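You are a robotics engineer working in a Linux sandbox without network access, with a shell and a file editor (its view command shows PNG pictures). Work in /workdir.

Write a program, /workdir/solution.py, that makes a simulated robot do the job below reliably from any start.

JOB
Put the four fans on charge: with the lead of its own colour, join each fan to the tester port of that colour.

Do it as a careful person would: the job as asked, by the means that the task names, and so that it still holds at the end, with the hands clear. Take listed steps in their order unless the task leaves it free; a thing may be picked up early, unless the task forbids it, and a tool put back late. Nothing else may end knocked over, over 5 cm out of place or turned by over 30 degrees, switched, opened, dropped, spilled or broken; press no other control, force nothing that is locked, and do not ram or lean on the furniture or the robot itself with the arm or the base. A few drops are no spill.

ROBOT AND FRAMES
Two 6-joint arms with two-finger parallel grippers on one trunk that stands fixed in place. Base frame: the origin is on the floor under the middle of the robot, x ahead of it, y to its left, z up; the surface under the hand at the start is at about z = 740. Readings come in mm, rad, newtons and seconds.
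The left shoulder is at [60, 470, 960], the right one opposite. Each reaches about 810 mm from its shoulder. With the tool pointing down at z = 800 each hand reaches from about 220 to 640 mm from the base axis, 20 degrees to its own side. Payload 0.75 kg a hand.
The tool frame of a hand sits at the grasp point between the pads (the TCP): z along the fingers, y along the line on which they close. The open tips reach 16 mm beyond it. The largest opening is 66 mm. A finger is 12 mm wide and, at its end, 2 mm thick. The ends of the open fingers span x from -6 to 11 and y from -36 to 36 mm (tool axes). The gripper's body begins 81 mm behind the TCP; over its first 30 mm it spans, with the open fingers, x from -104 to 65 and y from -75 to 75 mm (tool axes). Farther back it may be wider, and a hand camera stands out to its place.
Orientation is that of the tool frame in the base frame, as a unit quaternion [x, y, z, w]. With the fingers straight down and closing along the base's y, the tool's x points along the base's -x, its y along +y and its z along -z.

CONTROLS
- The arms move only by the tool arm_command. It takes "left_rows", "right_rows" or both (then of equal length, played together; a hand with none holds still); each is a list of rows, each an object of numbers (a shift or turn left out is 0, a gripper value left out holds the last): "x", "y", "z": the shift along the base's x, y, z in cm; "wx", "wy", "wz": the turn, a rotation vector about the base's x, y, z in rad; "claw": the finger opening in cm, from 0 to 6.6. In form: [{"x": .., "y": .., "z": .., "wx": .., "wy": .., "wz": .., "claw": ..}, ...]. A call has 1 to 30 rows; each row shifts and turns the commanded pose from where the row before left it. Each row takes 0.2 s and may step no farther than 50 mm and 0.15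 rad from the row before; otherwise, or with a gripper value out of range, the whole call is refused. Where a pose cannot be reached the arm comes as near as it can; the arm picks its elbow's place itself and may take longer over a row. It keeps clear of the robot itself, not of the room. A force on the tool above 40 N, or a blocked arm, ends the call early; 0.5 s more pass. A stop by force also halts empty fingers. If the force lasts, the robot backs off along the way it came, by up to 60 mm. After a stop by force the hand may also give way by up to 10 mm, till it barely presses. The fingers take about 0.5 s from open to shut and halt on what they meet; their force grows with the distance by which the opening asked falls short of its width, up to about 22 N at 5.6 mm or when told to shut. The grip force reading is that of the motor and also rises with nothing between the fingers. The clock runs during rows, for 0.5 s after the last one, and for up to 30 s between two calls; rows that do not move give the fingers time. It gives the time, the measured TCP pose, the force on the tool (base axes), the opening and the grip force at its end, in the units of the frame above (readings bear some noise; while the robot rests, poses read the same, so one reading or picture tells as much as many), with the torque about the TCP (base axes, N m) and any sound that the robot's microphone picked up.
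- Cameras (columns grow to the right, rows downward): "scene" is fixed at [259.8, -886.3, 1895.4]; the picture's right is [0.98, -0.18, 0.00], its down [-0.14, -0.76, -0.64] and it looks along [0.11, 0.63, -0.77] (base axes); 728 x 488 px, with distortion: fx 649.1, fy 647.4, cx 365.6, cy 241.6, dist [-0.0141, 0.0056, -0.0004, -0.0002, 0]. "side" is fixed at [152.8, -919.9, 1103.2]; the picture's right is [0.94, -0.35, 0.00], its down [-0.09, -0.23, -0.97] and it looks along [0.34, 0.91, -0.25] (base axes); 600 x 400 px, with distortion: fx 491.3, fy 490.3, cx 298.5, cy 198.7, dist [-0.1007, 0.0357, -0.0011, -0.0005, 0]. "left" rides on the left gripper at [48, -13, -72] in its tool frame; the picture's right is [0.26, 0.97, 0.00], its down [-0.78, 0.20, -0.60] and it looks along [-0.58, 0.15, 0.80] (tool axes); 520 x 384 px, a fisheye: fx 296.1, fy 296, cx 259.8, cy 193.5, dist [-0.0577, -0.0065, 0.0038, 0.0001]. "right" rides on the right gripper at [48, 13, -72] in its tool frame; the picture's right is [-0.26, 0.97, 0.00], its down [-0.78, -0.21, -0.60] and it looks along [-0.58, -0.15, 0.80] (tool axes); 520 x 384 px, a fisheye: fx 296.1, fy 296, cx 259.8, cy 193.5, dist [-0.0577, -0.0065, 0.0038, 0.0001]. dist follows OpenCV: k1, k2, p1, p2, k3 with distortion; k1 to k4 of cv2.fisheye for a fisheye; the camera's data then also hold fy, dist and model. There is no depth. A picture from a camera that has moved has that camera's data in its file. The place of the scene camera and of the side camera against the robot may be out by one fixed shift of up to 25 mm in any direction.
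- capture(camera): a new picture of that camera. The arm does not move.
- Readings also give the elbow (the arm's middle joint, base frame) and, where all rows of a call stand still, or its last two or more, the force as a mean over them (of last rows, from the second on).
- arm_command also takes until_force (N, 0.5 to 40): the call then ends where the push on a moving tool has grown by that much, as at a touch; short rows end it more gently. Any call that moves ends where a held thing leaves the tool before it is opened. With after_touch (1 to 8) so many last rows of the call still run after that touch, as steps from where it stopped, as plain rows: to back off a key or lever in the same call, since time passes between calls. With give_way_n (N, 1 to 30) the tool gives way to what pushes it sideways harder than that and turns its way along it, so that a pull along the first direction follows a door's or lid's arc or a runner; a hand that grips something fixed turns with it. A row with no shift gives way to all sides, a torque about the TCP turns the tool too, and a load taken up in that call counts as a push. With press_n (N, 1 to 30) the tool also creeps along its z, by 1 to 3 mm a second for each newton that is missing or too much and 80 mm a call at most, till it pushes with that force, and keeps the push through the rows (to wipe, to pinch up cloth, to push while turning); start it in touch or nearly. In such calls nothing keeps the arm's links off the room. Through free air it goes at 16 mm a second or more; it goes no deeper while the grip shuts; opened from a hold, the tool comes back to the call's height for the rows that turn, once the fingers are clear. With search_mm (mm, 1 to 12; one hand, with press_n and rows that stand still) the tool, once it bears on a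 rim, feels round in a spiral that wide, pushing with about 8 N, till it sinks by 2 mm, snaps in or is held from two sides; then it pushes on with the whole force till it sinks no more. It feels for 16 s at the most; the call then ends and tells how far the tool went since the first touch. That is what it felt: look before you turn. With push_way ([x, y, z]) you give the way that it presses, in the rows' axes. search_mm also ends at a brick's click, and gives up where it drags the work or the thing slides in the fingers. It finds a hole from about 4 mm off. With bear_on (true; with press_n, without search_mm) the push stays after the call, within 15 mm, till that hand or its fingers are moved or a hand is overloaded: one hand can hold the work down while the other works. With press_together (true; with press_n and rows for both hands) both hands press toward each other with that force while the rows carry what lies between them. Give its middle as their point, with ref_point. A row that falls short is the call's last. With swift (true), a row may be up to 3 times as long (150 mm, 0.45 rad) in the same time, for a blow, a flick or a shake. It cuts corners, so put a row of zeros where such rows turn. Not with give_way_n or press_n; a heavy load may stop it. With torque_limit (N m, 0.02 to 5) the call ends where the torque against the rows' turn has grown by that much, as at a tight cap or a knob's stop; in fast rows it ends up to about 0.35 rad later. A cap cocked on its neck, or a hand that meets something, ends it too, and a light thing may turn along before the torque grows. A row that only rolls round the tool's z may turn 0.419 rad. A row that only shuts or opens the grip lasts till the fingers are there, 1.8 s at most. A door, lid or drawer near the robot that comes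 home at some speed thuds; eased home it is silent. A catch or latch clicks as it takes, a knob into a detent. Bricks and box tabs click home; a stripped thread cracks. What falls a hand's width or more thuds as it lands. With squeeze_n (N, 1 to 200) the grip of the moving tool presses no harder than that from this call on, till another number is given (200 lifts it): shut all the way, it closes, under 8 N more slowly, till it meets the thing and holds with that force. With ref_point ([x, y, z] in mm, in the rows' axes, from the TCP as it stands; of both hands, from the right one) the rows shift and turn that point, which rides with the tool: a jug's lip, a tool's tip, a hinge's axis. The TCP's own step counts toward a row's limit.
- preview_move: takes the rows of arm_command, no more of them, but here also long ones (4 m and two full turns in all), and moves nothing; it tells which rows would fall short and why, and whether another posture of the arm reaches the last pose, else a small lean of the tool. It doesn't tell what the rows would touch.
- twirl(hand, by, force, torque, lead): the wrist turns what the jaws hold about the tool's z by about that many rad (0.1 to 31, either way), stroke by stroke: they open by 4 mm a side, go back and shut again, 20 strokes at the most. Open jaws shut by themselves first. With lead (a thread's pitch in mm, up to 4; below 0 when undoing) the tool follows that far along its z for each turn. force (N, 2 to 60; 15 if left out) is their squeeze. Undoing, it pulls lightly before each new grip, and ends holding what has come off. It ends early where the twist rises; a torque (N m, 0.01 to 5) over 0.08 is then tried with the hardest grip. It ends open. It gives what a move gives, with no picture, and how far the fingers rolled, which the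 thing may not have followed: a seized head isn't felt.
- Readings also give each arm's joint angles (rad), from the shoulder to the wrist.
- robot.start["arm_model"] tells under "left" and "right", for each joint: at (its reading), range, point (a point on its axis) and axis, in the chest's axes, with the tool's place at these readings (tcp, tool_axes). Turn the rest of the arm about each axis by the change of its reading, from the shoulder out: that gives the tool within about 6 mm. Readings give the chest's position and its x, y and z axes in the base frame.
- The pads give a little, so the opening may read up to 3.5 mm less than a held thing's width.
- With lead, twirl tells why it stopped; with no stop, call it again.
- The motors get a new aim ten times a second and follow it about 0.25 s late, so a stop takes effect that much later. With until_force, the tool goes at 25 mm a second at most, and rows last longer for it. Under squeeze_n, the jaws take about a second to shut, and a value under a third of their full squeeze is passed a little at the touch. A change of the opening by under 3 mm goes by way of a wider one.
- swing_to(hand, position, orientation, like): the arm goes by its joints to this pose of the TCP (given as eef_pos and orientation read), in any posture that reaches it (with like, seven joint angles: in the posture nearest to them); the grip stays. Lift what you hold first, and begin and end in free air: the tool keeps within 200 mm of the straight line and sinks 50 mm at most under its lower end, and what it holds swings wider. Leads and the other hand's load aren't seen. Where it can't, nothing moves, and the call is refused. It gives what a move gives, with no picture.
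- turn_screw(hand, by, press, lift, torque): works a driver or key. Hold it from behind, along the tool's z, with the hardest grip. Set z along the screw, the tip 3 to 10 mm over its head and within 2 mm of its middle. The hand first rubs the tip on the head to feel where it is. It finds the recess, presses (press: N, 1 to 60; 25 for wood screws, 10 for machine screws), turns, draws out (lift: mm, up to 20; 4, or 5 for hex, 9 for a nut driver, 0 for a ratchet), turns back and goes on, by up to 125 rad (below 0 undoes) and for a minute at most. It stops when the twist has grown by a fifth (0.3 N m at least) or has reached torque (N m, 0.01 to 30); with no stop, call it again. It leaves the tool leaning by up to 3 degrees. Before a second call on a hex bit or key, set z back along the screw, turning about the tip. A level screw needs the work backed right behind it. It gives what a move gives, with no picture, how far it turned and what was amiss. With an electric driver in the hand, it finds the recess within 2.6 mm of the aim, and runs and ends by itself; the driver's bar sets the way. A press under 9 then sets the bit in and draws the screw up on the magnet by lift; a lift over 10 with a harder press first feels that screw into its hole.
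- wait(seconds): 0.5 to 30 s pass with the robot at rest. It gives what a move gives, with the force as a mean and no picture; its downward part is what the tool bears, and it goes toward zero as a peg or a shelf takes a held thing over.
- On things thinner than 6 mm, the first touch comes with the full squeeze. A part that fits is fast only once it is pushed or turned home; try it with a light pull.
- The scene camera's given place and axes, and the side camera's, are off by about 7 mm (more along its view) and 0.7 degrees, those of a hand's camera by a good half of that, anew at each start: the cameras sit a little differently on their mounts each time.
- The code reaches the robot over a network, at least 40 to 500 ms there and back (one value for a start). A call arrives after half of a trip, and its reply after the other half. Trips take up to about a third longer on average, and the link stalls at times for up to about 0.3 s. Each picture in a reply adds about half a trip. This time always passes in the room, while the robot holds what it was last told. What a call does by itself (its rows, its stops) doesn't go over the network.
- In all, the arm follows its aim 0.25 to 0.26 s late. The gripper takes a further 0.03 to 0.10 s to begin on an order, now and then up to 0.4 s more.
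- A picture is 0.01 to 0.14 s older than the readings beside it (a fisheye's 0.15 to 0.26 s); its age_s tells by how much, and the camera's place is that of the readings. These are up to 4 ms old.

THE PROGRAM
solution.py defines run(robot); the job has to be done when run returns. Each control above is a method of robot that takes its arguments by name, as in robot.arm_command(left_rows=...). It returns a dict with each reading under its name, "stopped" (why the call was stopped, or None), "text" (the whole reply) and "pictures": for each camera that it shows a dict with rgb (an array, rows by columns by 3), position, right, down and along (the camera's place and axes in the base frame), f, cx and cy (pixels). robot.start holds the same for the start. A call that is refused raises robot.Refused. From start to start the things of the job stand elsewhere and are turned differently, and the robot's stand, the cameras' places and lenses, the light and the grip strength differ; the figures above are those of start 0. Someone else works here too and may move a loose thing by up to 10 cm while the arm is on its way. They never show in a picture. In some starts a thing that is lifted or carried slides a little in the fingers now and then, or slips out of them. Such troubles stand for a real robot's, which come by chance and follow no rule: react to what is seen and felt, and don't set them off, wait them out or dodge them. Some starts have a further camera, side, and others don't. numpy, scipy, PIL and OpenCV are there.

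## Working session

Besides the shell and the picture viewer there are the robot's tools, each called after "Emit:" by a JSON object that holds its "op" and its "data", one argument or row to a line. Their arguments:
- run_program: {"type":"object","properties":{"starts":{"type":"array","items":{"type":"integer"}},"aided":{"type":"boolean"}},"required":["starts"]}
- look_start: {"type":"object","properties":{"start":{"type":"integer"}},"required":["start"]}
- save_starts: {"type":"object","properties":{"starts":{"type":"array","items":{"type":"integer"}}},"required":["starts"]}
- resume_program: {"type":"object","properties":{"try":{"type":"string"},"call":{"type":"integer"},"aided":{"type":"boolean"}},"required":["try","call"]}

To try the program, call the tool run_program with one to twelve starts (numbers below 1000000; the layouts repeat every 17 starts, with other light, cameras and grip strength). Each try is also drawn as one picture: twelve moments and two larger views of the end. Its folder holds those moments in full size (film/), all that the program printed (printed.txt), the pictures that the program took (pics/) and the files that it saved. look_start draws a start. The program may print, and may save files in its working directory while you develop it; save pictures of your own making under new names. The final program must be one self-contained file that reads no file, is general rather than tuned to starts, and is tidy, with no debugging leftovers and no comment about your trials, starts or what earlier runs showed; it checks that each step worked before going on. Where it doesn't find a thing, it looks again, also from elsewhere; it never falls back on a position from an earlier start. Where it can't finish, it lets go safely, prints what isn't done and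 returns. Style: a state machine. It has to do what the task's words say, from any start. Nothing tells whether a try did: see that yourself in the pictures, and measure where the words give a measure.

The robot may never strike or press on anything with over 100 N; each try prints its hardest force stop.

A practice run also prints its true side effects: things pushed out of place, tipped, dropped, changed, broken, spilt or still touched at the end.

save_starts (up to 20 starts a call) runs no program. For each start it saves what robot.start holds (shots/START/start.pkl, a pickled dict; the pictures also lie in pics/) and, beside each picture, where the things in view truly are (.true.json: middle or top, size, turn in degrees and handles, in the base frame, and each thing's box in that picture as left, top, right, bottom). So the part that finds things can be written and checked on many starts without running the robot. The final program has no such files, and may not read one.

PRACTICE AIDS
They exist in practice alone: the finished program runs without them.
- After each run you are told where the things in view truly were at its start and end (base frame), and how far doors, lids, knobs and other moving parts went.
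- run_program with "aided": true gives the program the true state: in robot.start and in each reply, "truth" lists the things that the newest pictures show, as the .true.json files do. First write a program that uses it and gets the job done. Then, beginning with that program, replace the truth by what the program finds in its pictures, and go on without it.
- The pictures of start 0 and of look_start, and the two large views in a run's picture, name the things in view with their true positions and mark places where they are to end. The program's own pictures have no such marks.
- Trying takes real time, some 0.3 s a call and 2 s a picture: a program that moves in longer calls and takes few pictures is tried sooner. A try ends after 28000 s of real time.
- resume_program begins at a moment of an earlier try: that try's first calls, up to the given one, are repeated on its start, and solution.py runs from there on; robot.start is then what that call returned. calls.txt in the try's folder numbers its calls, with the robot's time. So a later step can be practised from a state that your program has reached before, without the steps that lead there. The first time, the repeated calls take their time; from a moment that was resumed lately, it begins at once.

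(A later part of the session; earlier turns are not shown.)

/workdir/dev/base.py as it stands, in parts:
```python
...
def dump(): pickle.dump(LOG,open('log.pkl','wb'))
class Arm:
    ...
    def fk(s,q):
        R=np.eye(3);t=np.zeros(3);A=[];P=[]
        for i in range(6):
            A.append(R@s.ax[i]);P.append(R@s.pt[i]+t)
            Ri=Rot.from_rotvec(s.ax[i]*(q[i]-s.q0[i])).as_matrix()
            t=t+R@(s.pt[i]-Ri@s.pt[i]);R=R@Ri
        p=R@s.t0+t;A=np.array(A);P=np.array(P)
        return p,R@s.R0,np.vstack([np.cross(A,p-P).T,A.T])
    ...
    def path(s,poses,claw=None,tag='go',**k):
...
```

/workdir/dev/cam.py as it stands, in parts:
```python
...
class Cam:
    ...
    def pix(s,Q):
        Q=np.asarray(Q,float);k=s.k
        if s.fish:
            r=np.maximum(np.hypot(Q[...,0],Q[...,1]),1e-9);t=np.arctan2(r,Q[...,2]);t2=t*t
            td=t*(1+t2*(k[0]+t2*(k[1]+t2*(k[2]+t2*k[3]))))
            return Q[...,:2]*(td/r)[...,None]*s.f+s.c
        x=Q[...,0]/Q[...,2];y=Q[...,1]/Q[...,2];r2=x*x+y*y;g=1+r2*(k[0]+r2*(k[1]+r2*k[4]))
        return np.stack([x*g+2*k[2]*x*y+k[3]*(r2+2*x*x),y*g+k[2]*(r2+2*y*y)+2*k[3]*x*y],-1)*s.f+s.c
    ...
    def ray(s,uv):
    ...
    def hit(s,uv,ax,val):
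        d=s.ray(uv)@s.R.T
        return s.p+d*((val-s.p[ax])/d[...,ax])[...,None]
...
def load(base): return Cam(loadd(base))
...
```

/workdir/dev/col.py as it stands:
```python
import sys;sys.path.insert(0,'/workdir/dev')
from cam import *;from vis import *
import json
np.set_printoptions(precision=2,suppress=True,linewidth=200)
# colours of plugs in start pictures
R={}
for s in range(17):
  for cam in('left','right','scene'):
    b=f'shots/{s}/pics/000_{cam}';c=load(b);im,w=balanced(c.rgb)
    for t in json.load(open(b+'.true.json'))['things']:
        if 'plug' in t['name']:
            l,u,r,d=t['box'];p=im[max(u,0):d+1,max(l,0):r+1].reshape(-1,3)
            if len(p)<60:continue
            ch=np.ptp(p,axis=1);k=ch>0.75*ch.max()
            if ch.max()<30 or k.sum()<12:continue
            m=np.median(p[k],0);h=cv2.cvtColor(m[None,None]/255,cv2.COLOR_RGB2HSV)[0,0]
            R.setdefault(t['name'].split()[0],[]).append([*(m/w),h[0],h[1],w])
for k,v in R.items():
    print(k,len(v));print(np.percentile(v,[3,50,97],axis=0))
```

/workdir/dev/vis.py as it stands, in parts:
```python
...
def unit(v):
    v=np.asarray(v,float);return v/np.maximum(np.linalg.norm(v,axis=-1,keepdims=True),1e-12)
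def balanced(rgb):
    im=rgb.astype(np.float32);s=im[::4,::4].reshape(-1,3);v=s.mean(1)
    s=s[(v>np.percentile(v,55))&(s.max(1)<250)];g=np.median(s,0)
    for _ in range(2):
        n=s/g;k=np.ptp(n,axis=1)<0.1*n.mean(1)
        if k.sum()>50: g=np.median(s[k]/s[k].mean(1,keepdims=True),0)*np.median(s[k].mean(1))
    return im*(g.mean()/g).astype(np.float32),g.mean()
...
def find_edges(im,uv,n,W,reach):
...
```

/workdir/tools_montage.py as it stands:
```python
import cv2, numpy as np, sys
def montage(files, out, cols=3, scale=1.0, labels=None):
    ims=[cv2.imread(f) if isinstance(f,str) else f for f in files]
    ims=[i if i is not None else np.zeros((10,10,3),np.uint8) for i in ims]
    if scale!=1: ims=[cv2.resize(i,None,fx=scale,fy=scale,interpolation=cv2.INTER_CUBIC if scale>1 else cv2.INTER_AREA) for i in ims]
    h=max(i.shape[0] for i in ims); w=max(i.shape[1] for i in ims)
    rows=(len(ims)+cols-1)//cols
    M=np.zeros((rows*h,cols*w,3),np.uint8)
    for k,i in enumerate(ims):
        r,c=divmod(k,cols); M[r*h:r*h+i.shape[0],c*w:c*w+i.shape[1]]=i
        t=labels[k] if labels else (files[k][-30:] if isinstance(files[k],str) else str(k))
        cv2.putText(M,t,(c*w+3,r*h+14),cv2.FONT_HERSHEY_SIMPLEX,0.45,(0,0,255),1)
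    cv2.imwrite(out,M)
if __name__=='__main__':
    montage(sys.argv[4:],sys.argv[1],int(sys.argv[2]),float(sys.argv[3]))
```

```bash
cd /workdir; sed -i "s/if 'plug' in t\['name'\]:/if 'plug' in t['name'] and 'box' in t:/" dev/col.py; python3 dev/col.py; cat > dev/ba2.py <<'E'
import sys;sys.path.insert(0,'/workdir/dev');sys.path.insert(0,'/workdir')
from cam import *;from vis import *
import pickle
from scipy.optimize import least_squares
from tools_montage import montage
np.set_printoptions(precision=2,suppress=True,linewidth=200)
CH=dict(g=[-.6,1,-.4],p=[.1,-1,.9],b=[-.9,-.1,1],y=[.65,.35,-1]);LUM=[1/3]*3
PAR=dict(xp=451,zp=772.7,d1=125,d2=42,pw=19,pz0=757,pz1=789.3,sw=7.4,sh=3.6,xs=519,zs=870.7,kw=5.2,kh=2.1,ly=13.8,lz=866.7,lr=2,
 top=796,lx0=458,lx1=478,lw=75,hx=513,hw=29,hx1=555,hz=831,fw=21.5,fx1=545,fr=3,xh=527,zh=953.5,rh=48,nz=876.7,bot=741,tw=215,tx1=570)
FIX=dict(xh=527,zh=953.5,fr=3)
def model(p,cp):
    E=[]
    def seg(a,b,out,W,n,name,r=0):
        a,b=np.array(a,float),np.array(b,float);s=(np.arange(n)+.5)/n
        for t in s:E.append((a+(b-a)*t,unit(b-a),out,W,r,name))
    for c,y in zip('gpby',(p['d1'],p['d2'],-p['d2'],-p['d1'])):
        x=p['xp'];w=p['pw'];z=p['zp']
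        for s in(1,-1):
            seg([x,y+s*w,p['pz0']+4],[x,y+s*w,p['pz1']-4],[0,s,0],CH[c],5,'plate')
            zz=p['pz1'] if s>0 else p['pz0']
            seg([x,y-w+4,zz],[x,y+w-4,zz],[0,0,s],CH[c],6,'plate')
            seg([x,y+s*p['sw'],z-1.5],[x,y+s*p['sw'],z+1.5],[0,-s,0],CH[c],1,'slot')
            seg([x,y-5,z+s*p['sh']],[x,y+5,z+s*p['sh']],[0,0,-s],CH[c],3,'slot')
    t=p['top']
    seg([p['lx0'],-70,t],[p['lx0'],70,t],[-1,0,0],LUM,14,'label');seg([p['lx1'],-70,t],[p['lx1'],70,t],[1,0,0],LUM,14,'label')
    for s in(1,-1):
        seg([p['lx0']+3,s*p['lw'],t],[p['lx1']-3,s*p['lw'],t],[0,s,0],LUM,2,'label')
    seg([p['xp'],-200,p['bot']],[p['xp'],200,p['bot']],[0,0,1],LUM,20,'bot')
    for c,y in zip('pgyb',(159,53,-53,-159)):
        x=p['xs'];z=p['zs']
        seg([p['hx'],y-25,t],[p['hx'],y+25,t],[0,0,-1],CH['y'],6,'hbot')
        seg([p['hx'],y-17,p['hz']],[p['hx'],y+17,p['hz']],[0,0,1],np.array(CH['y'])-CH[c] if c!='y' else -np.array(CH['y']),4,'htop')
        for s in(1,-1):
            far=s*(cp[1]-y)>p['hw']
            xx=p['hx1'] if far else p['hx']
            seg([xx,y+s*p['hw'],t+3],[xx,y+s*p['hw'],p['hz']-3],[0,s,0],CH['y'],4,'hside')
            far=s*(cp[1]-y)>p['fw']-p['fr'];xx=p['fx1']-p['fr'] if far else x+p['fr']
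            seg([xx,y+s*(p['fw']-p['fr']),842],[xx,y+s*(p['fw']-p['fr']),885],[0,s,0],CH[c],6,'fside',p['fr'])
            seg([x,y+s*p['kw'],z-.5],[x,y+s*p['kw'],z+.5],[0,-s,0],LUM,1,'sock')
            seg([x,y-3.5,z+s*p['kh']],[x,y+3.5,z+s*p['kh']],[0,0,-s],LUM,3,'sock')
        for a in np.arange(4)*np.pi/2:
            d=np.array([0,np.cos(a),np.sin(a)]);E.append((np.array([x,y+p['ly'],p['lz']])+p['lr']*d,np.array([0,-d[2],d[1]]),-d,CH[c],0,'led'))
        for a in np.arange(20)*np.pi/10:
            d=np.array([0,np.cos(a),np.sin(a)]);P=np.array([p['xh']-p.get('dx',0),y,p['zh']])+p['rh']*d
            E.append((P,np.array([0,-d[2],d[1]]),d,CH[c],0,'rim'))
    return [np.array([e[i] for e in E]) for i in range(6)]
def project(c,p,R,M):
    P,T,O,W,r,nm=M;Q=(P-p)@R;uv=c.pix(Q);t=unit(c.pix(Q+T@R*.1)-uv);n=np.stack([t[:,1],-t[:,0]],1)
    n*=np.sign(((c.pix(Q+O@R*.1)-uv)*n).sum(1))[:,None]
    N=unit(np.cross(T,P-p));N*=np.sign((N*O).sum(1))[:,None]
    return c.pix((P+N*r[:,None]-p)@R),n
def run(caps,y0,x0,out,PAR,iters=(9,5,3,2,2)):
    cs=[Cam(e['pic']) for e in caps];K=[k for k in PAR if k not in FIX]
    for c in cs:c.p=c.p-[x0,y0,0];c.im,c.w=balanced(c.rgb);c.p0=c.p.copy();c.R0=c.R.copy()
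    pts={**{'p'+c:[451,y,772.7] for c,y in zip('gpby',(125,42,-42,-125))},**{'s'+c:[519,y,870.7] for c,y in zip('pgyb',(159,53,-53,-159))}}
    for h in('left','right'):
        I=[i for i,e in enumerate(caps) if e['h']==h]
        if not I:continue
        def res(x):
            r=[]
            for j,i in enumerate(I):
                c=cs[i];d=x[:6]+x[6+6*j:12+6*j]
                for n,uv in caps[i]['o'].items(): r+=list(c.pix((pts[n]-c.p-d[:3])@(rot(d[3:]/200)@c.R))-uv)
            return np.r_[r,x[6:]*.3]
        x=least_squares(res,np.zeros(6+6*len(I)),loss='soft_l1').x
        for j,i in enumerate(I):
            c=cs[i];d=x[:6]+x[6+6*j:12+6*j];c.p=c.p+d[:3];c.R=rot(d[3:]/200)@c.R
    par=dict(PAR)
    for reach in iters:
        H=np.zeros((len(K)+6*len(cs),)*2);b=np.zeros(len(H));st={};ims=[]
        for i,c in enumerate(cs):
            M=model(par,c.p);uv,n=project(c,c.p,c.R,M)
            off,g,ci,co=find_edges(c.im,uv,n,M[3],reach)
            ok=(g>0.025*c.w)&(np.abs(uv-[260,192])<[252,184]).all(1)&(np.linalg.norm(uv-c.c,axis=1)<275)
            thin=np.isin(M[5],['sock','bot'])
            ok&=(ci.mean(1)>.26*c.w)&((co.mean(1)>.23*c.w)|np.isin(M[5],['sock','bot','slot','plate']))
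            ok&=~np.isin(M[5],['sock','led','slot'])|(np.linalg.norm(M[0]-c.p,axis=1)<190)
            ok&=(M[5]!='rim')|(((M[0]-c.p)*M[2]).sum(1)>0)
            J=np.zeros((len(uv),len(H)))
            for j,k in enumerate(K):
                q=dict(par);q[k]+=.01;J[:,j]=((project(c,c.p,c.R,model(q,c.p))[0]-uv)*n).sum(1)/.01
            for j in range(6):
                d=np.eye(6)[j]*.01;J[:,len(K)+6*i+j]=((project(c,c.p+d[:3],rot(d[3:]/200)@c.R,M)[0]-uv)*n).sum(1)/.01
            w=ok/(1+(off/(reach*.25))**2)*np.where(M[5]=='bot',.1,1)
            H+=J.T@(J*w[:,None]);b+=J.T@(w*off)
            for nm in set(M[5]):st.setdefault(nm,[]).extend(off[ok&(M[5]==nm)])
            im=cv2.resize(c.rgb[...,::-1],None,fx=2,fy=2)
            for u,o,k in zip(uv,off,ok):cv2.circle(im,tuple((u*2+.5).round().astype(int)),2,(255,0,0) if not k else (0,255,0) if abs(o)<.6 else (0,0,255),-1)
            ims.append(im)
        d=np.linalg.solve(H+np.eye(len(H))*.02,b)
        for j,k in enumerate(K):par[k]+=d[j]
        for i,c in enumerate(cs):e=d[len(K)+6*i:][:6];c.p=c.p+e[:3];c.R=rot(e[3:]/200)@c.R
        print(reach,{str(k):(len(v),round(float(np.median(np.abs(v))),2)) for k,v in st.items() if len(v)})
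    print({k:round(float(v),2) for k,v in par.items()})
    for c,e in zip(cs,caps):
        print(e['h'],e['p'],c.p-c.p0,Rot.from_matrix(c.R@c.R0.T).as_rotvec(degrees=True));e['true']=(c.p+[x0,y0,0],c.R)
    montage([ims[i] for i in out],'v/m.png',2,1)
    return par
if __name__=='__main__':
    caps=pickle.load(open('dev/caps004.pkl','rb'))
    par=run(caps,0,0,[0,7,16,18],PAR);pickle.dump((caps,par),open('dev/ba004.pkl','wb'))
E
time python3 dev/ba2.py
```

```text
purple 52
[[  0.69   0.53   1.   258.73   0.4  150.68]
 [  0.75   0.57   1.1  260.04   0.48 172.72]
 [  0.83   0.67   1.17 260.73   0.5  207.31]]
green 78
[[  0.34   0.78   0.49 138.15   0.43 150.32]
 [  0.4    0.83   0.55 139.89   0.52 178.31]
 [  0.48   0.91   0.62 141.31   0.57 209.84]]
yellow 83
[[  0.95   0.81   0.23  45.69   0.6  151.  ]
 [  1.13   0.96   0.31  47.52   0.73 176.32]
 [  1.23   1.05   0.47  49.48   0.78 217.65]]
blue 73
[[  0.28   0.49   0.43  61.48   0.37 135.34]
 [  0.34   0.59   1.   217.92   0.64 176.32]
 [  0.72   0.83   1.12 228.83   0.71 210.98]]
9 {'plate': (1633, 0.31), 'hside': (452, 1.6), 'led': (21, 0.49), 'bot': (364, 1.5), 'htop': (173, 2.96), 'rim': (287, 2.22), 'hbot': (334, 1.32), 'fside': (558, 1.14), 'label': (504, 3.91), 'slot': (133, 0.2), 'sock': (42, 0.75)}
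5 {'plate': (1626, 0.12), 'hside': (461, 0.21), 'led': (24, 0.36), 'bot': (361, 0.95), 'htop': (167, 0.8), 'rim': (302, 0.34), 'hbot': (345, 0.19), 'fside': (542, 0.42), 'label': (471, 1.01), 'slot': (131, 0.16), 'sock': (55, 0.28)}
3 {'plate': (1622, 0.08), 'hside': (459, 0.14), 'led': (28, 0.19), 'bot': (362, 0.65), 'htop': (171, 0.63), 'rim': (301, 0.12), 'hbot': (344, 0.14), 'fside': (534, 0.18), 'label': (460, 0.14), 'slot': (132, 0.11), 'sock': (54, 0.13)}
2 {'plate': (1616, 0.07), 'hside': (460, 0.14), 'led': (28, 0.08), 'bot': (362, 0.32), 'htop': (167, 0.58), 'rim': (300, 0.11), 'hbot': (344, 0.11), 'fside': (525, 0.14), 'label': (461, 0.12), 'slot': (131, 0.11), 'sock': (54, 0.1)}
2 {'plate': (1616, 0.07), 'hside': (460, 0.14), 'led': (28, 0.1), 'bot': (362, 0.25), 'htop': (167, 0.58), 'rim': (299, 0.11), 'hbot': (344, 0.1), 'fside': (524, 0.13), 'label': (466, 0.12), 'slot': (130, 0.11), 'sock': (54, 0.1)}
{'xp': 461.69, 'zp': 770.73, 'd1': 124.99, 'd2': 41.95, 'pw': 19.09, 'pz0': 755.12, 'pz1': 787.18, 'sw': 7.31, 'sh': 3.47, 'xs': 527.19, 'zs': 870.69, 'kw': 4.79, 'kh': 1.72, 'ly': 13.66, 'lz': 866.84, 'lr': 1.86, 'top': 795.14, 'lx0': 474.06, 'lx1': 492.85, 'lw': 84.79, 'hx': 521.53, 'hw': 27.44, 'hx1': 565.14, 'hz': 833.32, 'fw': 21.61, 'fx1': 559.13, 'fr': 3.0, 'xh': 527.0, 'zh': 953.5, 'rh': 47.84, 'nz': 876.7, 'bot': 741.57, 'tw': 215.0, 'tx1': 570.0}
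right [ 350. -100.  930.] [-13.67   8.74  -0.16] [ 1.95 -1.01  0.09]
right [340. -60. 830.] [-15.7    8.44  -1.1 ] [ 1.96 -0.18  0.48]
right [ 400. -125.  830.] [-16.04   8.62  -0.92] [ 1.89 -0.22  0.58]
right [ 420. -125.  800.] [-16.6    8.    -0.31] [ 1.89 -0.02  0.67]
right [420. -42. 800.] [-15.48   7.7   -1.12] [ 1.82 -0.46  0.66]
right [400. -45. 860.] [-14.51   8.86  -0.83] [ 1.98 -0.72  0.61]
right [480. -53. 890.] [-13.91   8.26  -0.42] [ 1.77 -1.18  0.37]
right [ 480. -159.  890.] [-13.94   8.92   0.36] [ 1.82 -0.87  0.53]
right [ 420. -159.  890.] [-14.37   9.11   0.18] [ 1.89 -0.5   0.53]
right [ 400. -250.  870.] [-13.07   4.86   2.68] [ 1.47 -0.7   0.13]
right [400.   0. 870.] [-13.33   7.84  -0.4 ] [ 1.73 -1.22  0.26]
right [380.  20. 900.] [-10.29  10.1   -0.82] [ 1.46 -2.28 -0.54]
right [ 380. -100.  900.] [-12.39   6.29   1.05] [ 1.53 -1.4  -0.55]
left [350. 100. 930.] [-4.89 12.41 -5.13] [ 1.82  1.62 -0.33]
left [340.  60. 830.] [-2.24 13.76 -4.73] [2.18 1.33 0.48]
left [400. 125. 830.] [-2.98 12.88 -4.72] [1.96 1.04 0.42]
left [420. 125. 800.] [-2.56 12.86 -4.48] [2.   0.98 0.53]
left [420.  42. 800.] [-2.57 12.54 -5.19] [2.01 1.21 0.3 ]
left [400.  45. 860.] [-3.2  12.09 -5.4 ] [1.96 1.41 0.1 ]
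left [480.  53. 890.] [-3.71 11.58 -4.97] [ 1.63  1.66 -0.24]
left [480. 159. 890.] [-4.26 12.27 -5.18] [ 1.46  1.26 -0.01]
left [420. 159. 890.] [-3.74 11.93 -4.76] [1.7  1.28 0.23]
left [400. 250. 870.] [-2.5  11.15 -3.24] [1.03 0.32 0.5 ]
left [400.   0. 870.] [-4.04 11.91 -4.83] [ 1.8   1.73 -0.49]
left [380. -20. 900.] [-6.14  8.45 -3.28] [ 1.3   2.49 -1.41]
left [380. 100. 900.] [-2.92 12.   -2.83] [ 0.95  1.01 -0.29]
real	0m23.126s
user	0m38.448s
sys	0m0.455s
```

View /workdir/v/m.png

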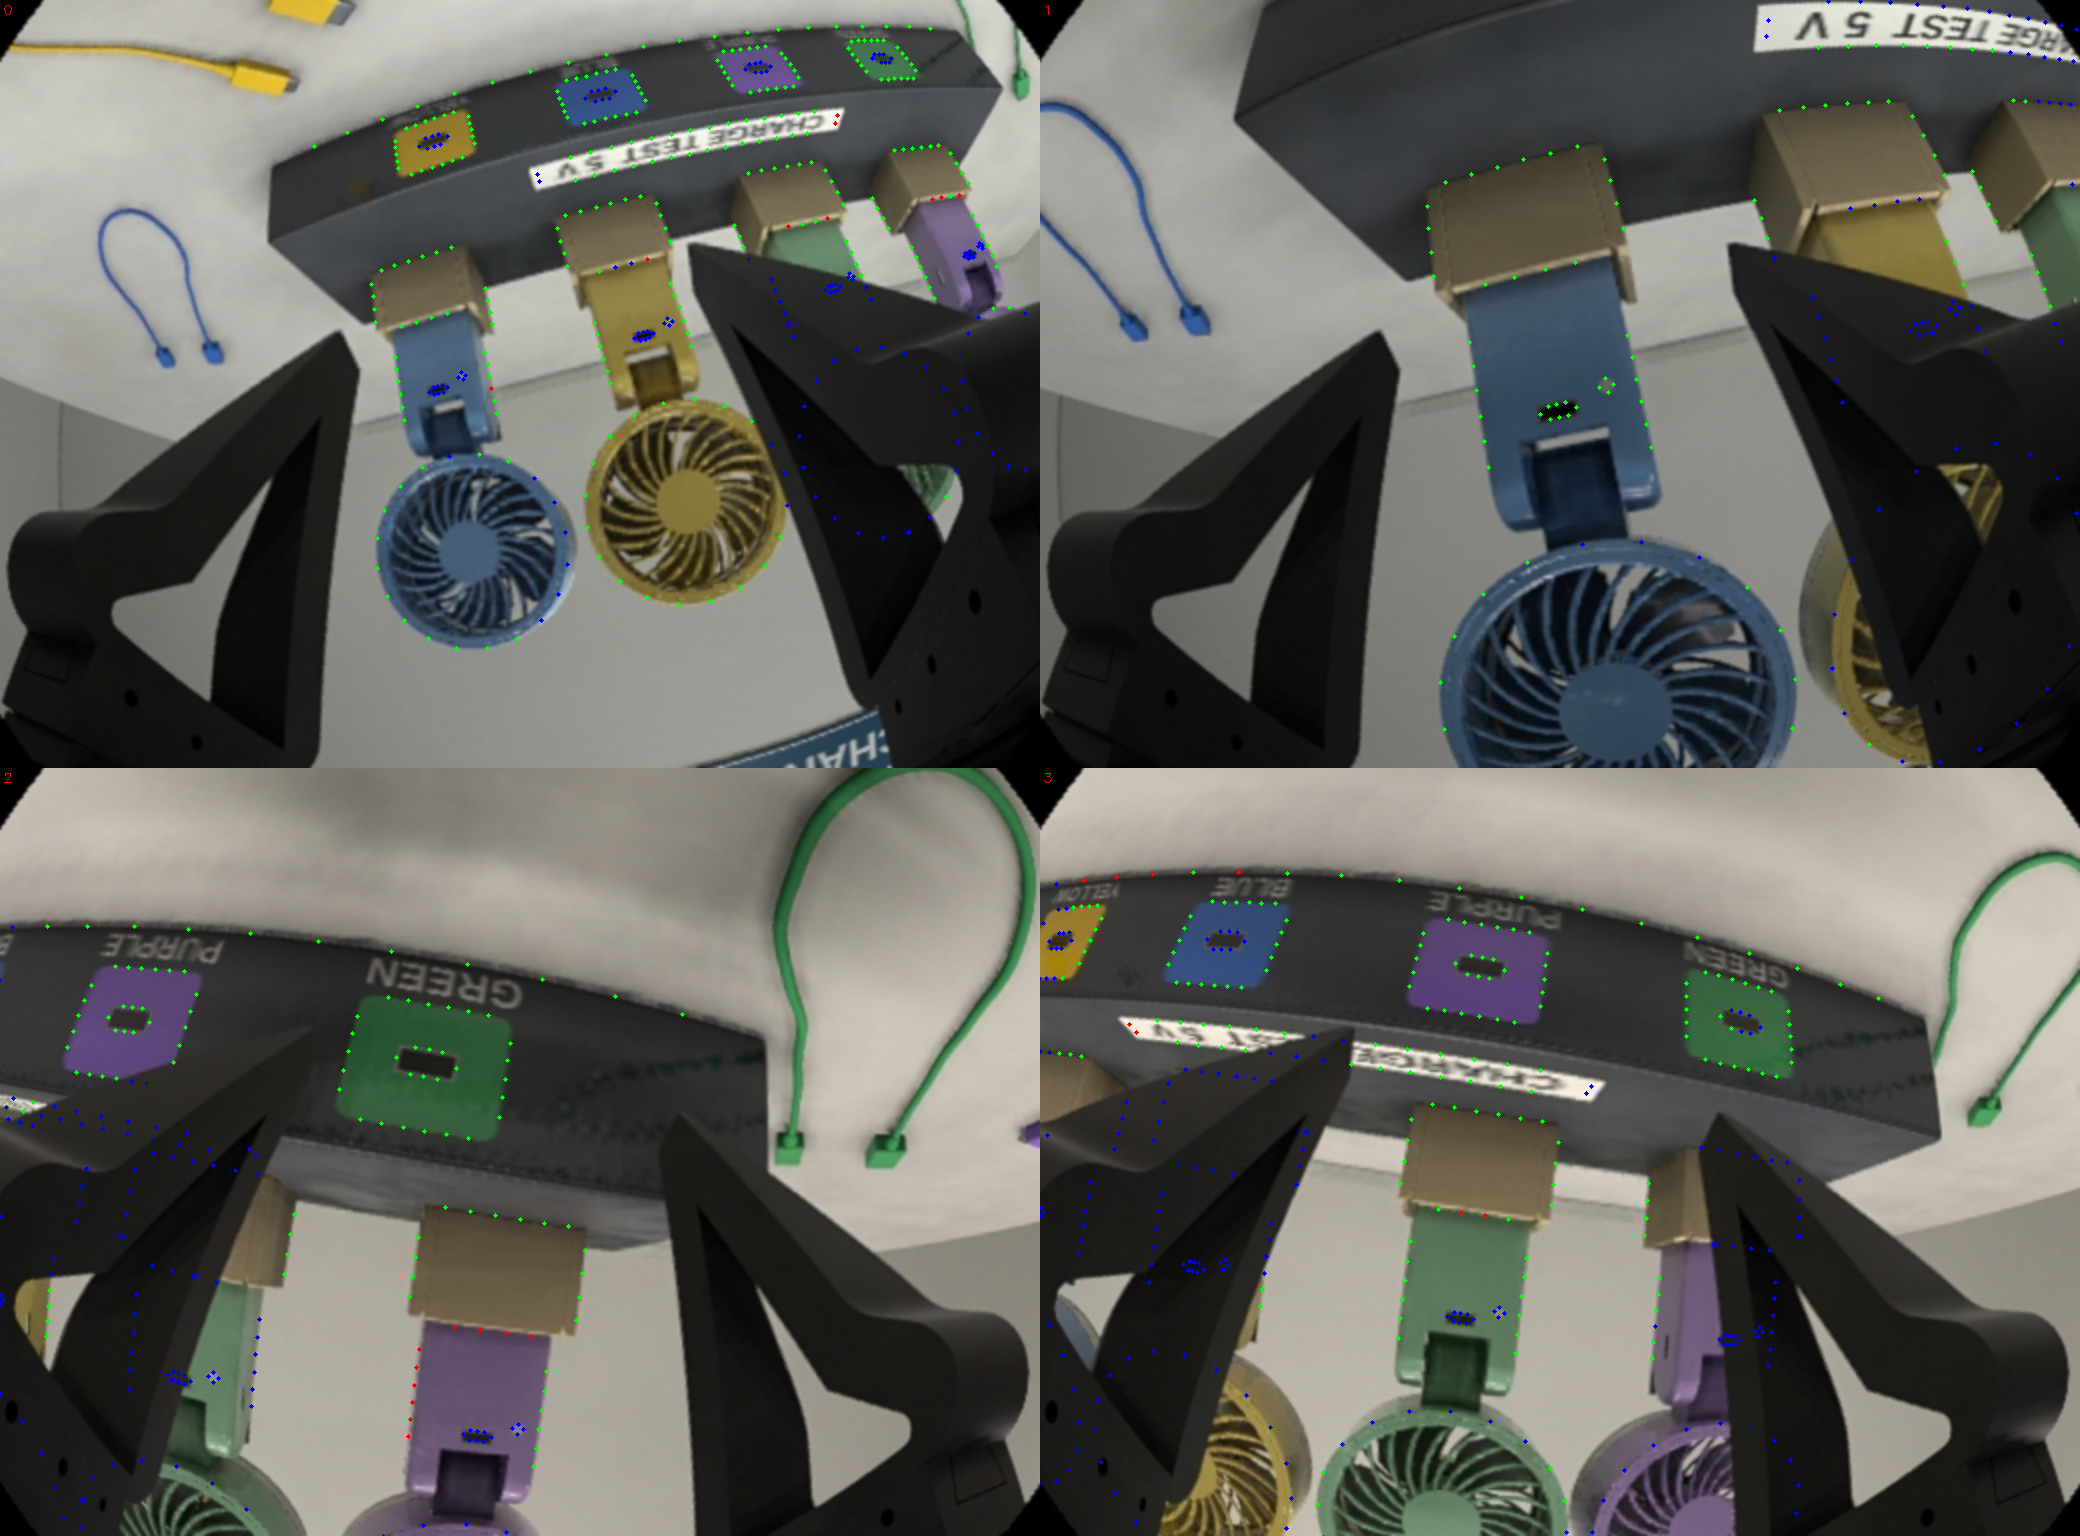

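```bash
cd /workdir
cat > dev/kin.py <<'E'
import sys;sys.path.insert(0,'/workdir/dev');sys.path.insert(0,'/workdir')
from base import *
from cam import *
LG=pickle.load(open('runs/004_start0/log.pkl','rb'));caps,par=pickle.load(open('dev/ba004.pkl','rb'))
class Rb: start=LG[0]['r']
def grav(a,q):
    R=np.eye(3);t=np.zeros(3);A=[];P=[]
    for i in range(6):
        A.append(R@a.ax[i]);P.append(R@a.pt[i]+t)
        Ri=Rot.from_rotvec(a.ax[i]*(q[i]-a.q0[i])).as_matrix();t=t+R@(a.pt[i]-Ri@a.pt[i]);R=R@Ri
    p=R@a.t0+t;T=R@a.R0
    C=[P[0],P[1]+.69*(P[2]-P[1]),P[2]+.52*(P[3]-P[2]),P[3]+.5*(P[4]-P[3]),P[4]+.6*(P[5]-P[4]),p+T@[-20,0,-90]];m=[.8,.79,.32,.41,.115,.85]
    return np.array([sum(m[k]*np.cross(C[k]-P[i],[0,0,-9.81])@A[i] for k in range(i,6))/1000 for i in range(6)])
for h in('left','right'):
  a=Arm(Rb,h)
  for mode in('off','off+sag','off+sag+base'):
    X=[];Y=[]
    for e in caps:
        if e['h']!=h:continue
        a.r=e['r'];q=a.q();p,R,J=a.fk(q);c=Cam(e['pic']);tp,tR=e['true']
        J=J.copy();J[:3]+=np.cross(J[3:].T,c.p-p).T
        Mm=np.zeros((6,6));Mm[:3,:3]=R*2.5;Mm[3:,3:]=R*.005
        cols=[J*.03,Mm,np.r_[3,0,0,0,0,0][:,None]]
        if 'sag' in mode: cols.append(J*grav(a,q)*[0,.01,.01,.03,.03,.03])
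        if 'base' in mode:
            B=np.eye(6)*[2,2,2,.005,.005,.005];B[:3,3:]=np.cross(np.eye(3)*.005,c.p-a.pt[0]).T;cols.append(B)
        W=np.array([1,1,1,300,300,300])/.3
        X.append(np.hstack(cols)*W[:,None]);Y.append(np.r_[tp-c.p,Rot.from_matrix(tR@c.R.T).as_rotvec()]*W)
    X=np.vstack(X);Y=np.concatenate(Y);x=np.linalg.solve(X.T@X+np.eye(X.shape[1]),X.T@Y)
    r=(Y-X@x).reshape(-1,6)*.3*[1,1,1,.19,.19,.19]
    print(h,mode,'rms',np.sqrt((r**2).mean(0)),'\n  off deg',np.degrees(x[:6]*.03),'mount',x[6:9]*2.5,np.degrees(x[9:12]*.005),x[12:])
  print(r,grav(a,q))
E
python3 dev/kin.py
```

```text
left off rms [0.36 0.38 0.36 0.04 0.06 0.14] 
  off deg [-0.5  -0.31  0.71  2.11  0.37 -2.69] mount [4.05 5.15 0.33] [-0.5  -0.27  0.01] [0.35]
left off+sag rms [0.36 0.37 0.35 0.05 0.07 0.11] 
  off deg [-0.49 -0.51  0.76  2.35  0.37 -2.74] mount [4.48 5.34 0.85] [-0.56 -0.22  0.01] [ 0.34  0.    0.03 -0.04 -0.28  0.09  0.21]
left off+sag+base rms [0.26 0.37 0.33 0.04 0.07 0.1 ] 
  off deg [-0.36 -0.47  0.55  2.45  0.34 -2.57] mount [ 4.2   3.87 -0.16] [-0.57 -0.07  0.02] [ 0.47  0.   -0.    0.03 -0.38  0.01  0.22  0.32  1.24 -0.4   0.85 -0.3   0.03]
[[-0.43  0.53  0.15 -0.01  0.03 -0.04]
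 [ 0.32  0.57  0.44 -0.01  0.07  0.12]
 [ 0.1  -0.21 -0.27  0.03 -0.07 -0.08]
 [ 0.2  -0.28 -0.1   0.09 -0.02 -0.05]
 [ 0.03 -0.19 -0.33  0.06 -0.09  0.02]
 [-0.11 -0.49 -0.43 -0.   -0.05 -0.  ]
 [-0.05 -0.    0.18 -0.01  0.11 -0.01]
 [ 0.02  0.42 -0.69 -0.03 -0.03 -0.17]
 [ 0.31 -0.45  0.08 -0.02  0.02 -0.05]
 [-0.31 -0.5   0.41  0.06  0.06  0.09]
 [-0.46  0.25 -0.03  0.01  0.07 -0.06]
 [-0.    0.07  0.35 -0.07  0.02  0.02]
 [ 0.39  0.32  0.22 -0.05 -0.15  0.25]] [ 0.    7.53  4.08  0.28  0.36 -0.  ]
right off rms [0.28 0.35 0.47 0.08 0.1  0.1 ] 
  off deg [ 0.24  0.59 -0.17 -1.2  -1.86  2.  ] mount [ 3.1   2.25 -5.99] [-0.01 -0.2   0.04] [-2.84]
right off+sag rms [0.31 0.34 0.44 0.07 0.1  0.09] 
  off deg [ 0.26  0.56 -0.04 -1.3  -1.86  2.  ] mount [ 2.54  2.47 -6.12] [-0.05 -0.32  0.04] [-2.79  0.    0.01 -0.02  0.23  0.08 -0.33]
right off+sag+base rms [0.2  0.33 0.21 0.07 0.08 0.08] 
  off deg [ 0.17  0.92 -0.22 -1.19 -2.03  2.  ] mount [ 3.14  2.02 -5.49] [-0.21 -0.2   0.04] [-1.93  0.   -0.05  0.1   0.33  0.1  -0.25 -1.29  0.43  0.82 -0.56 -1.28  0.02]
[[ 0.03 -0.52 -0.26  0.13  0.06 -0.08]
 [ 0.07  0.22  0.05  0.02  0.11 -0.13]
 [-0.2   0.4  -0.47 -0.01 -0.1  -0.09]
 [-0.36 -0.    0.16  0.   -0.05 -0.05]
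 [-0.13 -0.23 -0.18 -0.11  0.04  0.05]
 [ 0.31  0.45  0.15  0.05  0.    0.09]
 [-0.13 -0.39  0.01 -0.02 -0.01  0.01]
 [ 0.03  0.23  0.03  0.02 -0.01  0.  ]
 [ 0.28  0.28 -0.    0.03  0.09 -0.07]
 [ 0.04 -0.04  0.22 -0.08  0.1   0.08]
 [ 0.3  -0.58  0.33 -0.12 -0.01  0.15]
 [-0.1   0.1  -0.14 -0.02 -0.15  0.09]
 [-0.2   0.1   0.13  0.07 -0.1  -0.06]] [ 0.    7.55  4.08  0.28  0.36 -0.  ]
```

```bash
cd /workdir
cat > dev/fing.py <<'E'
import sys;sys.path.insert(0,'/workdir/dev');sys.path.insert(0,'/workdir')
from base import *
from cam import *;from vis import *
from scipy.optimize import least_squares
from tools_montage import montage
LG=pickle.load(open('runs/004_start0/log.pkl','rb'))
def mount(pic,r,h):
    c=Cam(pic);R=Rot.from_quat(r[h+'_orientation']).as_matrix();return R.T@(c.p-r[h+'_eef_pos']),R.T@c.R
for h in('left','right'):
    M=[mount(e['pic'],e['r'],h) for e in LG if e['kind']=='cap' and e['h']==h]
    print(h,np.median([m[0] for m in M],0),np.median([m[1] for m in M],0).round(4).T.tolist())
for s in(1,2,3,4):
    d=pickle.load(open(f'shots/{s}/start.pkl','rb'));print(s,mount(d['pictures']['left'],d,'left')[0],mount(d['pictures']['left'],d,'left')[1][:,2],[d['pictures']['left'][k] for k in('f','cx','cy','dist')],d['left_width'])
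ims=[]
for e in LG:
    if e.get('tag')=='finger':
        h=e['h'];im=e['pic']['rgb'];m=(cv2.GaussianBlur(im.max(2),(0,0),1)<75).astype(np.uint8)
        print(h,e['r'][h+'_width'])
        if h=='left' and e['r'][h+'_width']>5 and not 30<e['r'][h+'_width']<55: ims.append(cv2.resize((255*(im[100:230,130:390,::-1]/255)**.6).astype(np.uint8),None,fx=4,fy=4,interpolation=cv2.INTER_CUBIC))
p=[e for e in LG if e.get('tag')=='plug'][-1]['pic']['rgb'];ims.append(cv2.resize(p[50:180,110:370,::-1],None,fx=4,fy=4,interpolation=cv2.INTER_CUBIC))
montage(ims,'v/m.png',2,1)
E
python3 dev/fing.py
```

```text
left [ 47.83 -13.29 -71.44] [[0.2556, 0.9668, -0.0002], [-0.7748, 0.2049, -0.5979], [-0.578, 0.153, 0.8016]]
right [ 48.19  13.21 -72.84] [[-0.2564, 0.9666, -0.0002], [-0.7751, -0.2058, -0.5975], [-0.5776, -0.1529, 0.8019]]
1 [ 47.28 -13.82 -71.84] [-0.58  0.15  0.8 ] [296.1, 259.8, 193.5, array([-0.06, -0.01,  0.  ,  0.  ])] 66.0
2 [ 47.15 -12.56 -71.6 ] [-0.58  0.15  0.8 ] [296.1, 259.8, 193.5, array([-0.06, -0.01,  0.  ,  0.  ])] 66.1
3 [ 49.35 -13.37 -71.99] [-0.58  0.15  0.8 ] [296.1, 259.8, 193.5, array([-0.06, -0.01,  0.  ,  0.  ])] 66.0
4 [ 46.83 -13.08 -72.05] [-0.57  0.15  0.8 ] [296.1, 259.8, 193.5, array([-0.06, -0.01,  0.  ,  0.  ])] 66.2
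right 66.2
right 50.0
right 35.0
right 24.2
right 12.9
right 0.1
left 66.2
left 50.3
left 35.1
left 24.1
left 12.9
left 0.0
```

View /workdir/v/m.png

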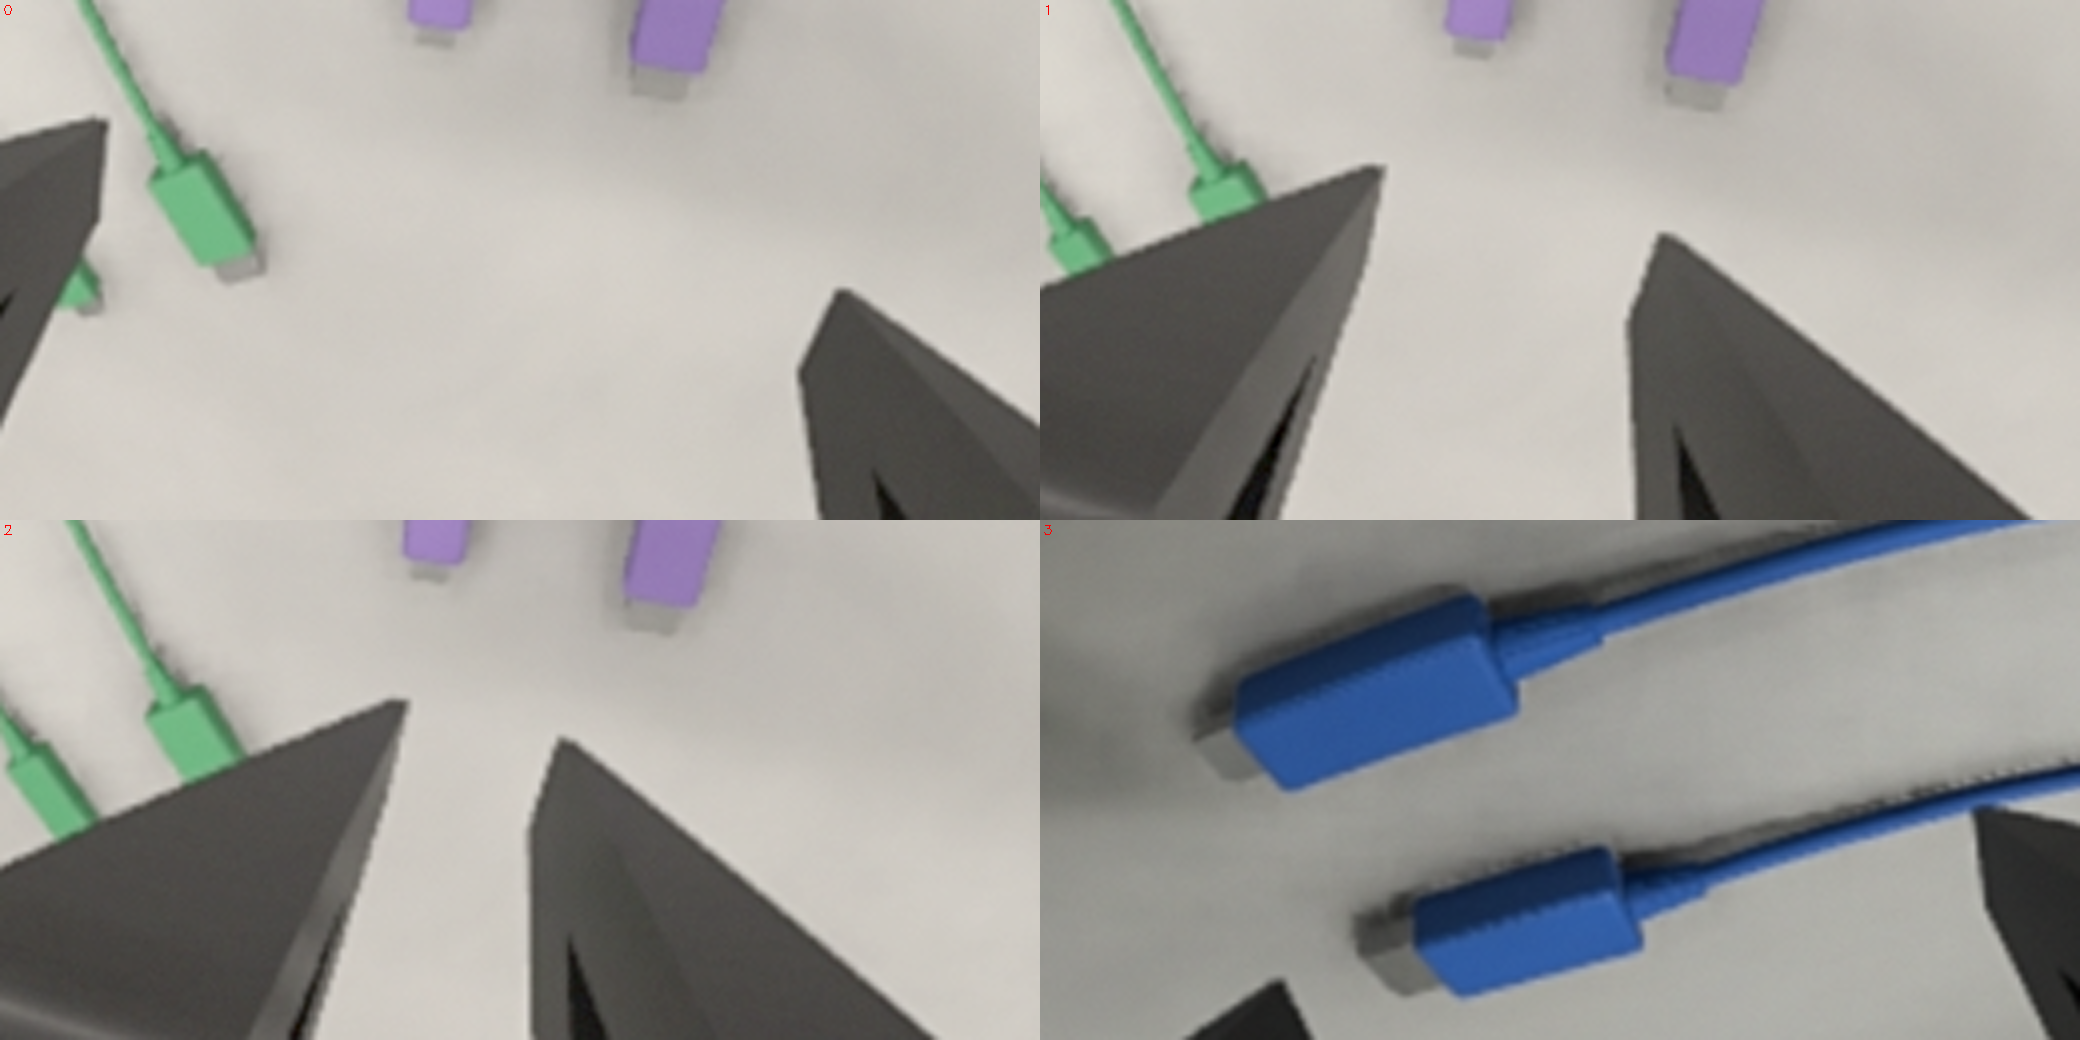

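```bash
cd /workdir; cat > dev/fing2.py <<'E'
import sys;sys.path.insert(0,'/workdir/dev');sys.path.insert(0,'/workdir')
from base import *
from cam import *;from vis import *
from scipy.optimize import least_squares
from tools_montage import montage
LG=pickle.load(open('runs/004_start0/log.pkl','rb'))
def toolcam(pic,r,h):
    c=Cam(pic);R=Rot.from_quat(r[h+'_orientation']).as_matrix();c.p=R.T@(c.p-r[h+'_eef_pos']);c.R=R.T@c.R;c.im,c.w=balanced(c.rgb);c.wd=r[h+'_width'];c.h=h;return c
cs=[]
for e in LG:
    if e.get('tag')=='finger' and e['r'][e['h']+'_width']>20:
        c=toolcam(e['pic'],e['r'],e['h']);c.g=0 if e['h']=='left' else 1;cs.append(c)
g=2
for s in range(1,17):
    d=pickle.load(open(f'shots/{s}/start.pkl','rb'))
    for h in('left','right'):
        c=toolcam(d['pictures'][h],d,h);c.g=g;g+=1;cs.append(c)
# init from clicks (left, start 0)
cl={66.2:[(106,121),(100,217),(838,289),(799,372)],24.1:[(345,166),(330,262),(621,233),(587,325)]}
for k,(s,nm) in enumerate([(-1,'A'),(-1,'B'),(1,'A'),(1,'B')]):
    A=np.zeros((3,3));b=np.zeros(3)
    for c in cs:
        if c.g==0 and c.wd in cl:
            d=c.R@c.ray(np.array(cl[c.wd][k])/4+[130,100]-.375);M=np.eye(3)-np.outer(d,d);A+=M;b+=M@(c.p-[0,s*c.wd/2,0])
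    print(s,nm,np.linalg.solve(A,b))
c=[c for c in cs if c.g==0 and c.wd==24.1][0]
print('far back',c.hit(np.array([602,520])/4+[130,100],1,12))
for uv66,uv24,s in (((0,145),(0,288),-1),):pass
pickle.dump(cs,open('dev/fcs.pkl','wb'))
ims=[]
for c in cs[:8]:
    if c.h=='left':
        m=(cv2.GaussianBlur(c.im.mean(2),(0,0),1)<.4*c.w).astype(np.uint8);m[:100]=0
        m[np.hypot(*(np.mgrid[:384,:520][::-1]-c.c[:,None,None]))>290]=0
        q=sorted(cv2.findContours(m,cv2.RETR_EXTERNAL,cv2.CHAIN_APPROX_NONE)[0],key=cv2.contourArea)[-2:]
        print(c.wd,[cv2.approxPolyDP(k,2.5,True)[:,0].tolist() for k in q])
E
python3 dev/fing2.py
```

```text
-1 A [ 1.6  -4.19 15.49]
-1 B [-7.44 -3.76 14.74]
1 A [-0.2  -3.71 18.18]
1 B [-9.61 -4.05 17.28]
far back [-20.08  12.     3.02]
66.2 [[[340, 173], [330, 195], [343, 291], [348, 383], [479, 383], [505, 348], [501, 335], [505, 327], [501, 325], [509, 320], [513, 309], [513, 295], [508, 282], [497, 273], [469, 270], [422, 231]], [[85, 100], [38, 100], [21, 103], [17, 110], [0, 110], [0, 123], [7, 130], [6, 135], [0, 137], [0, 169], [10, 160], [25, 165], [0, 177], [0, 181], [6, 184], [0, 184], [0, 322], [21, 358], [41, 383], [58, 383], [61, 368], [74, 362], [116, 234], [141, 178], [148, 168], [153, 171], [150, 160], [155, 131], [105, 141], [104, 136], [88, 126]]]
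50.3 [[[320, 168], [311, 194], [322, 299], [325, 383], [479, 383], [494, 364], [487, 339], [500, 311], [495, 283], [484, 273], [451, 268], [415, 237]], [[39, 100], [30, 106], [23, 104], [16, 111], [0, 111], [0, 123], [9, 130], [0, 140], [3, 142], [0, 170], [10, 161], [39, 168], [38, 178], [18, 187], [0, 181], [0, 322], [21, 358], [41, 383], [87, 383], [102, 366], [130, 267], [175, 159], [177, 143], [180, 142], [192, 158], [177, 135], [171, 133], [93, 157], [93, 148], [105, 148], [104, 137], [88, 129], [85, 100]]]
35.1 [[[300, 163], [292, 191], [302, 383], [479, 383], [481, 379], [471, 347], [485, 313], [484, 294], [478, 281], [465, 271], [437, 269], [343, 193]], [[0, 111], [0, 121], [12, 129], [4, 141], [5, 147], [0, 147], [0, 172], [9, 162], [39, 167], [46, 190], [44, 193], [62, 201], [22, 187], [12, 187], [0, 193], [0, 322], [21, 358], [41, 383], [123, 383], [155, 270], [194, 165], [198, 139], [187, 142], [175, 140], [173, 145], [162, 150], [138, 154], [132, 160], [96, 171], [92, 150], [106, 149], [105, 138], [89, 129], [86, 100], [43, 100], [17, 112]]]
24.1 [[[285, 160], [278, 178], [285, 383], [466, 383], [457, 347], [469, 325], [472, 304], [463, 279], [450, 270], [420, 269], [359, 215]], [[0, 112], [0, 121], [7, 124], [13, 119], [3, 116], [54, 121], [66, 172], [65, 178], [46, 157], [42, 146], [34, 139], [31, 141], [32, 136], [27, 132], [22, 137], [12, 132], [7, 138], [7, 151], [0, 154], [0, 172], [11, 161], [40, 168], [46, 190], [23, 199], [9, 217], [0, 238], [0, 281], [3, 286], [0, 322], [41, 383], [145, 383], [167, 294], [214, 143], [187, 150], [180, 141], [174, 140], [184, 150], [152, 164], [147, 164], [136, 153], [145, 162], [144, 166], [94, 187], [96, 176], [92, 151], [105, 150], [104, 138], [89, 130], [85, 100], [52, 100], [23, 113]]]
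```

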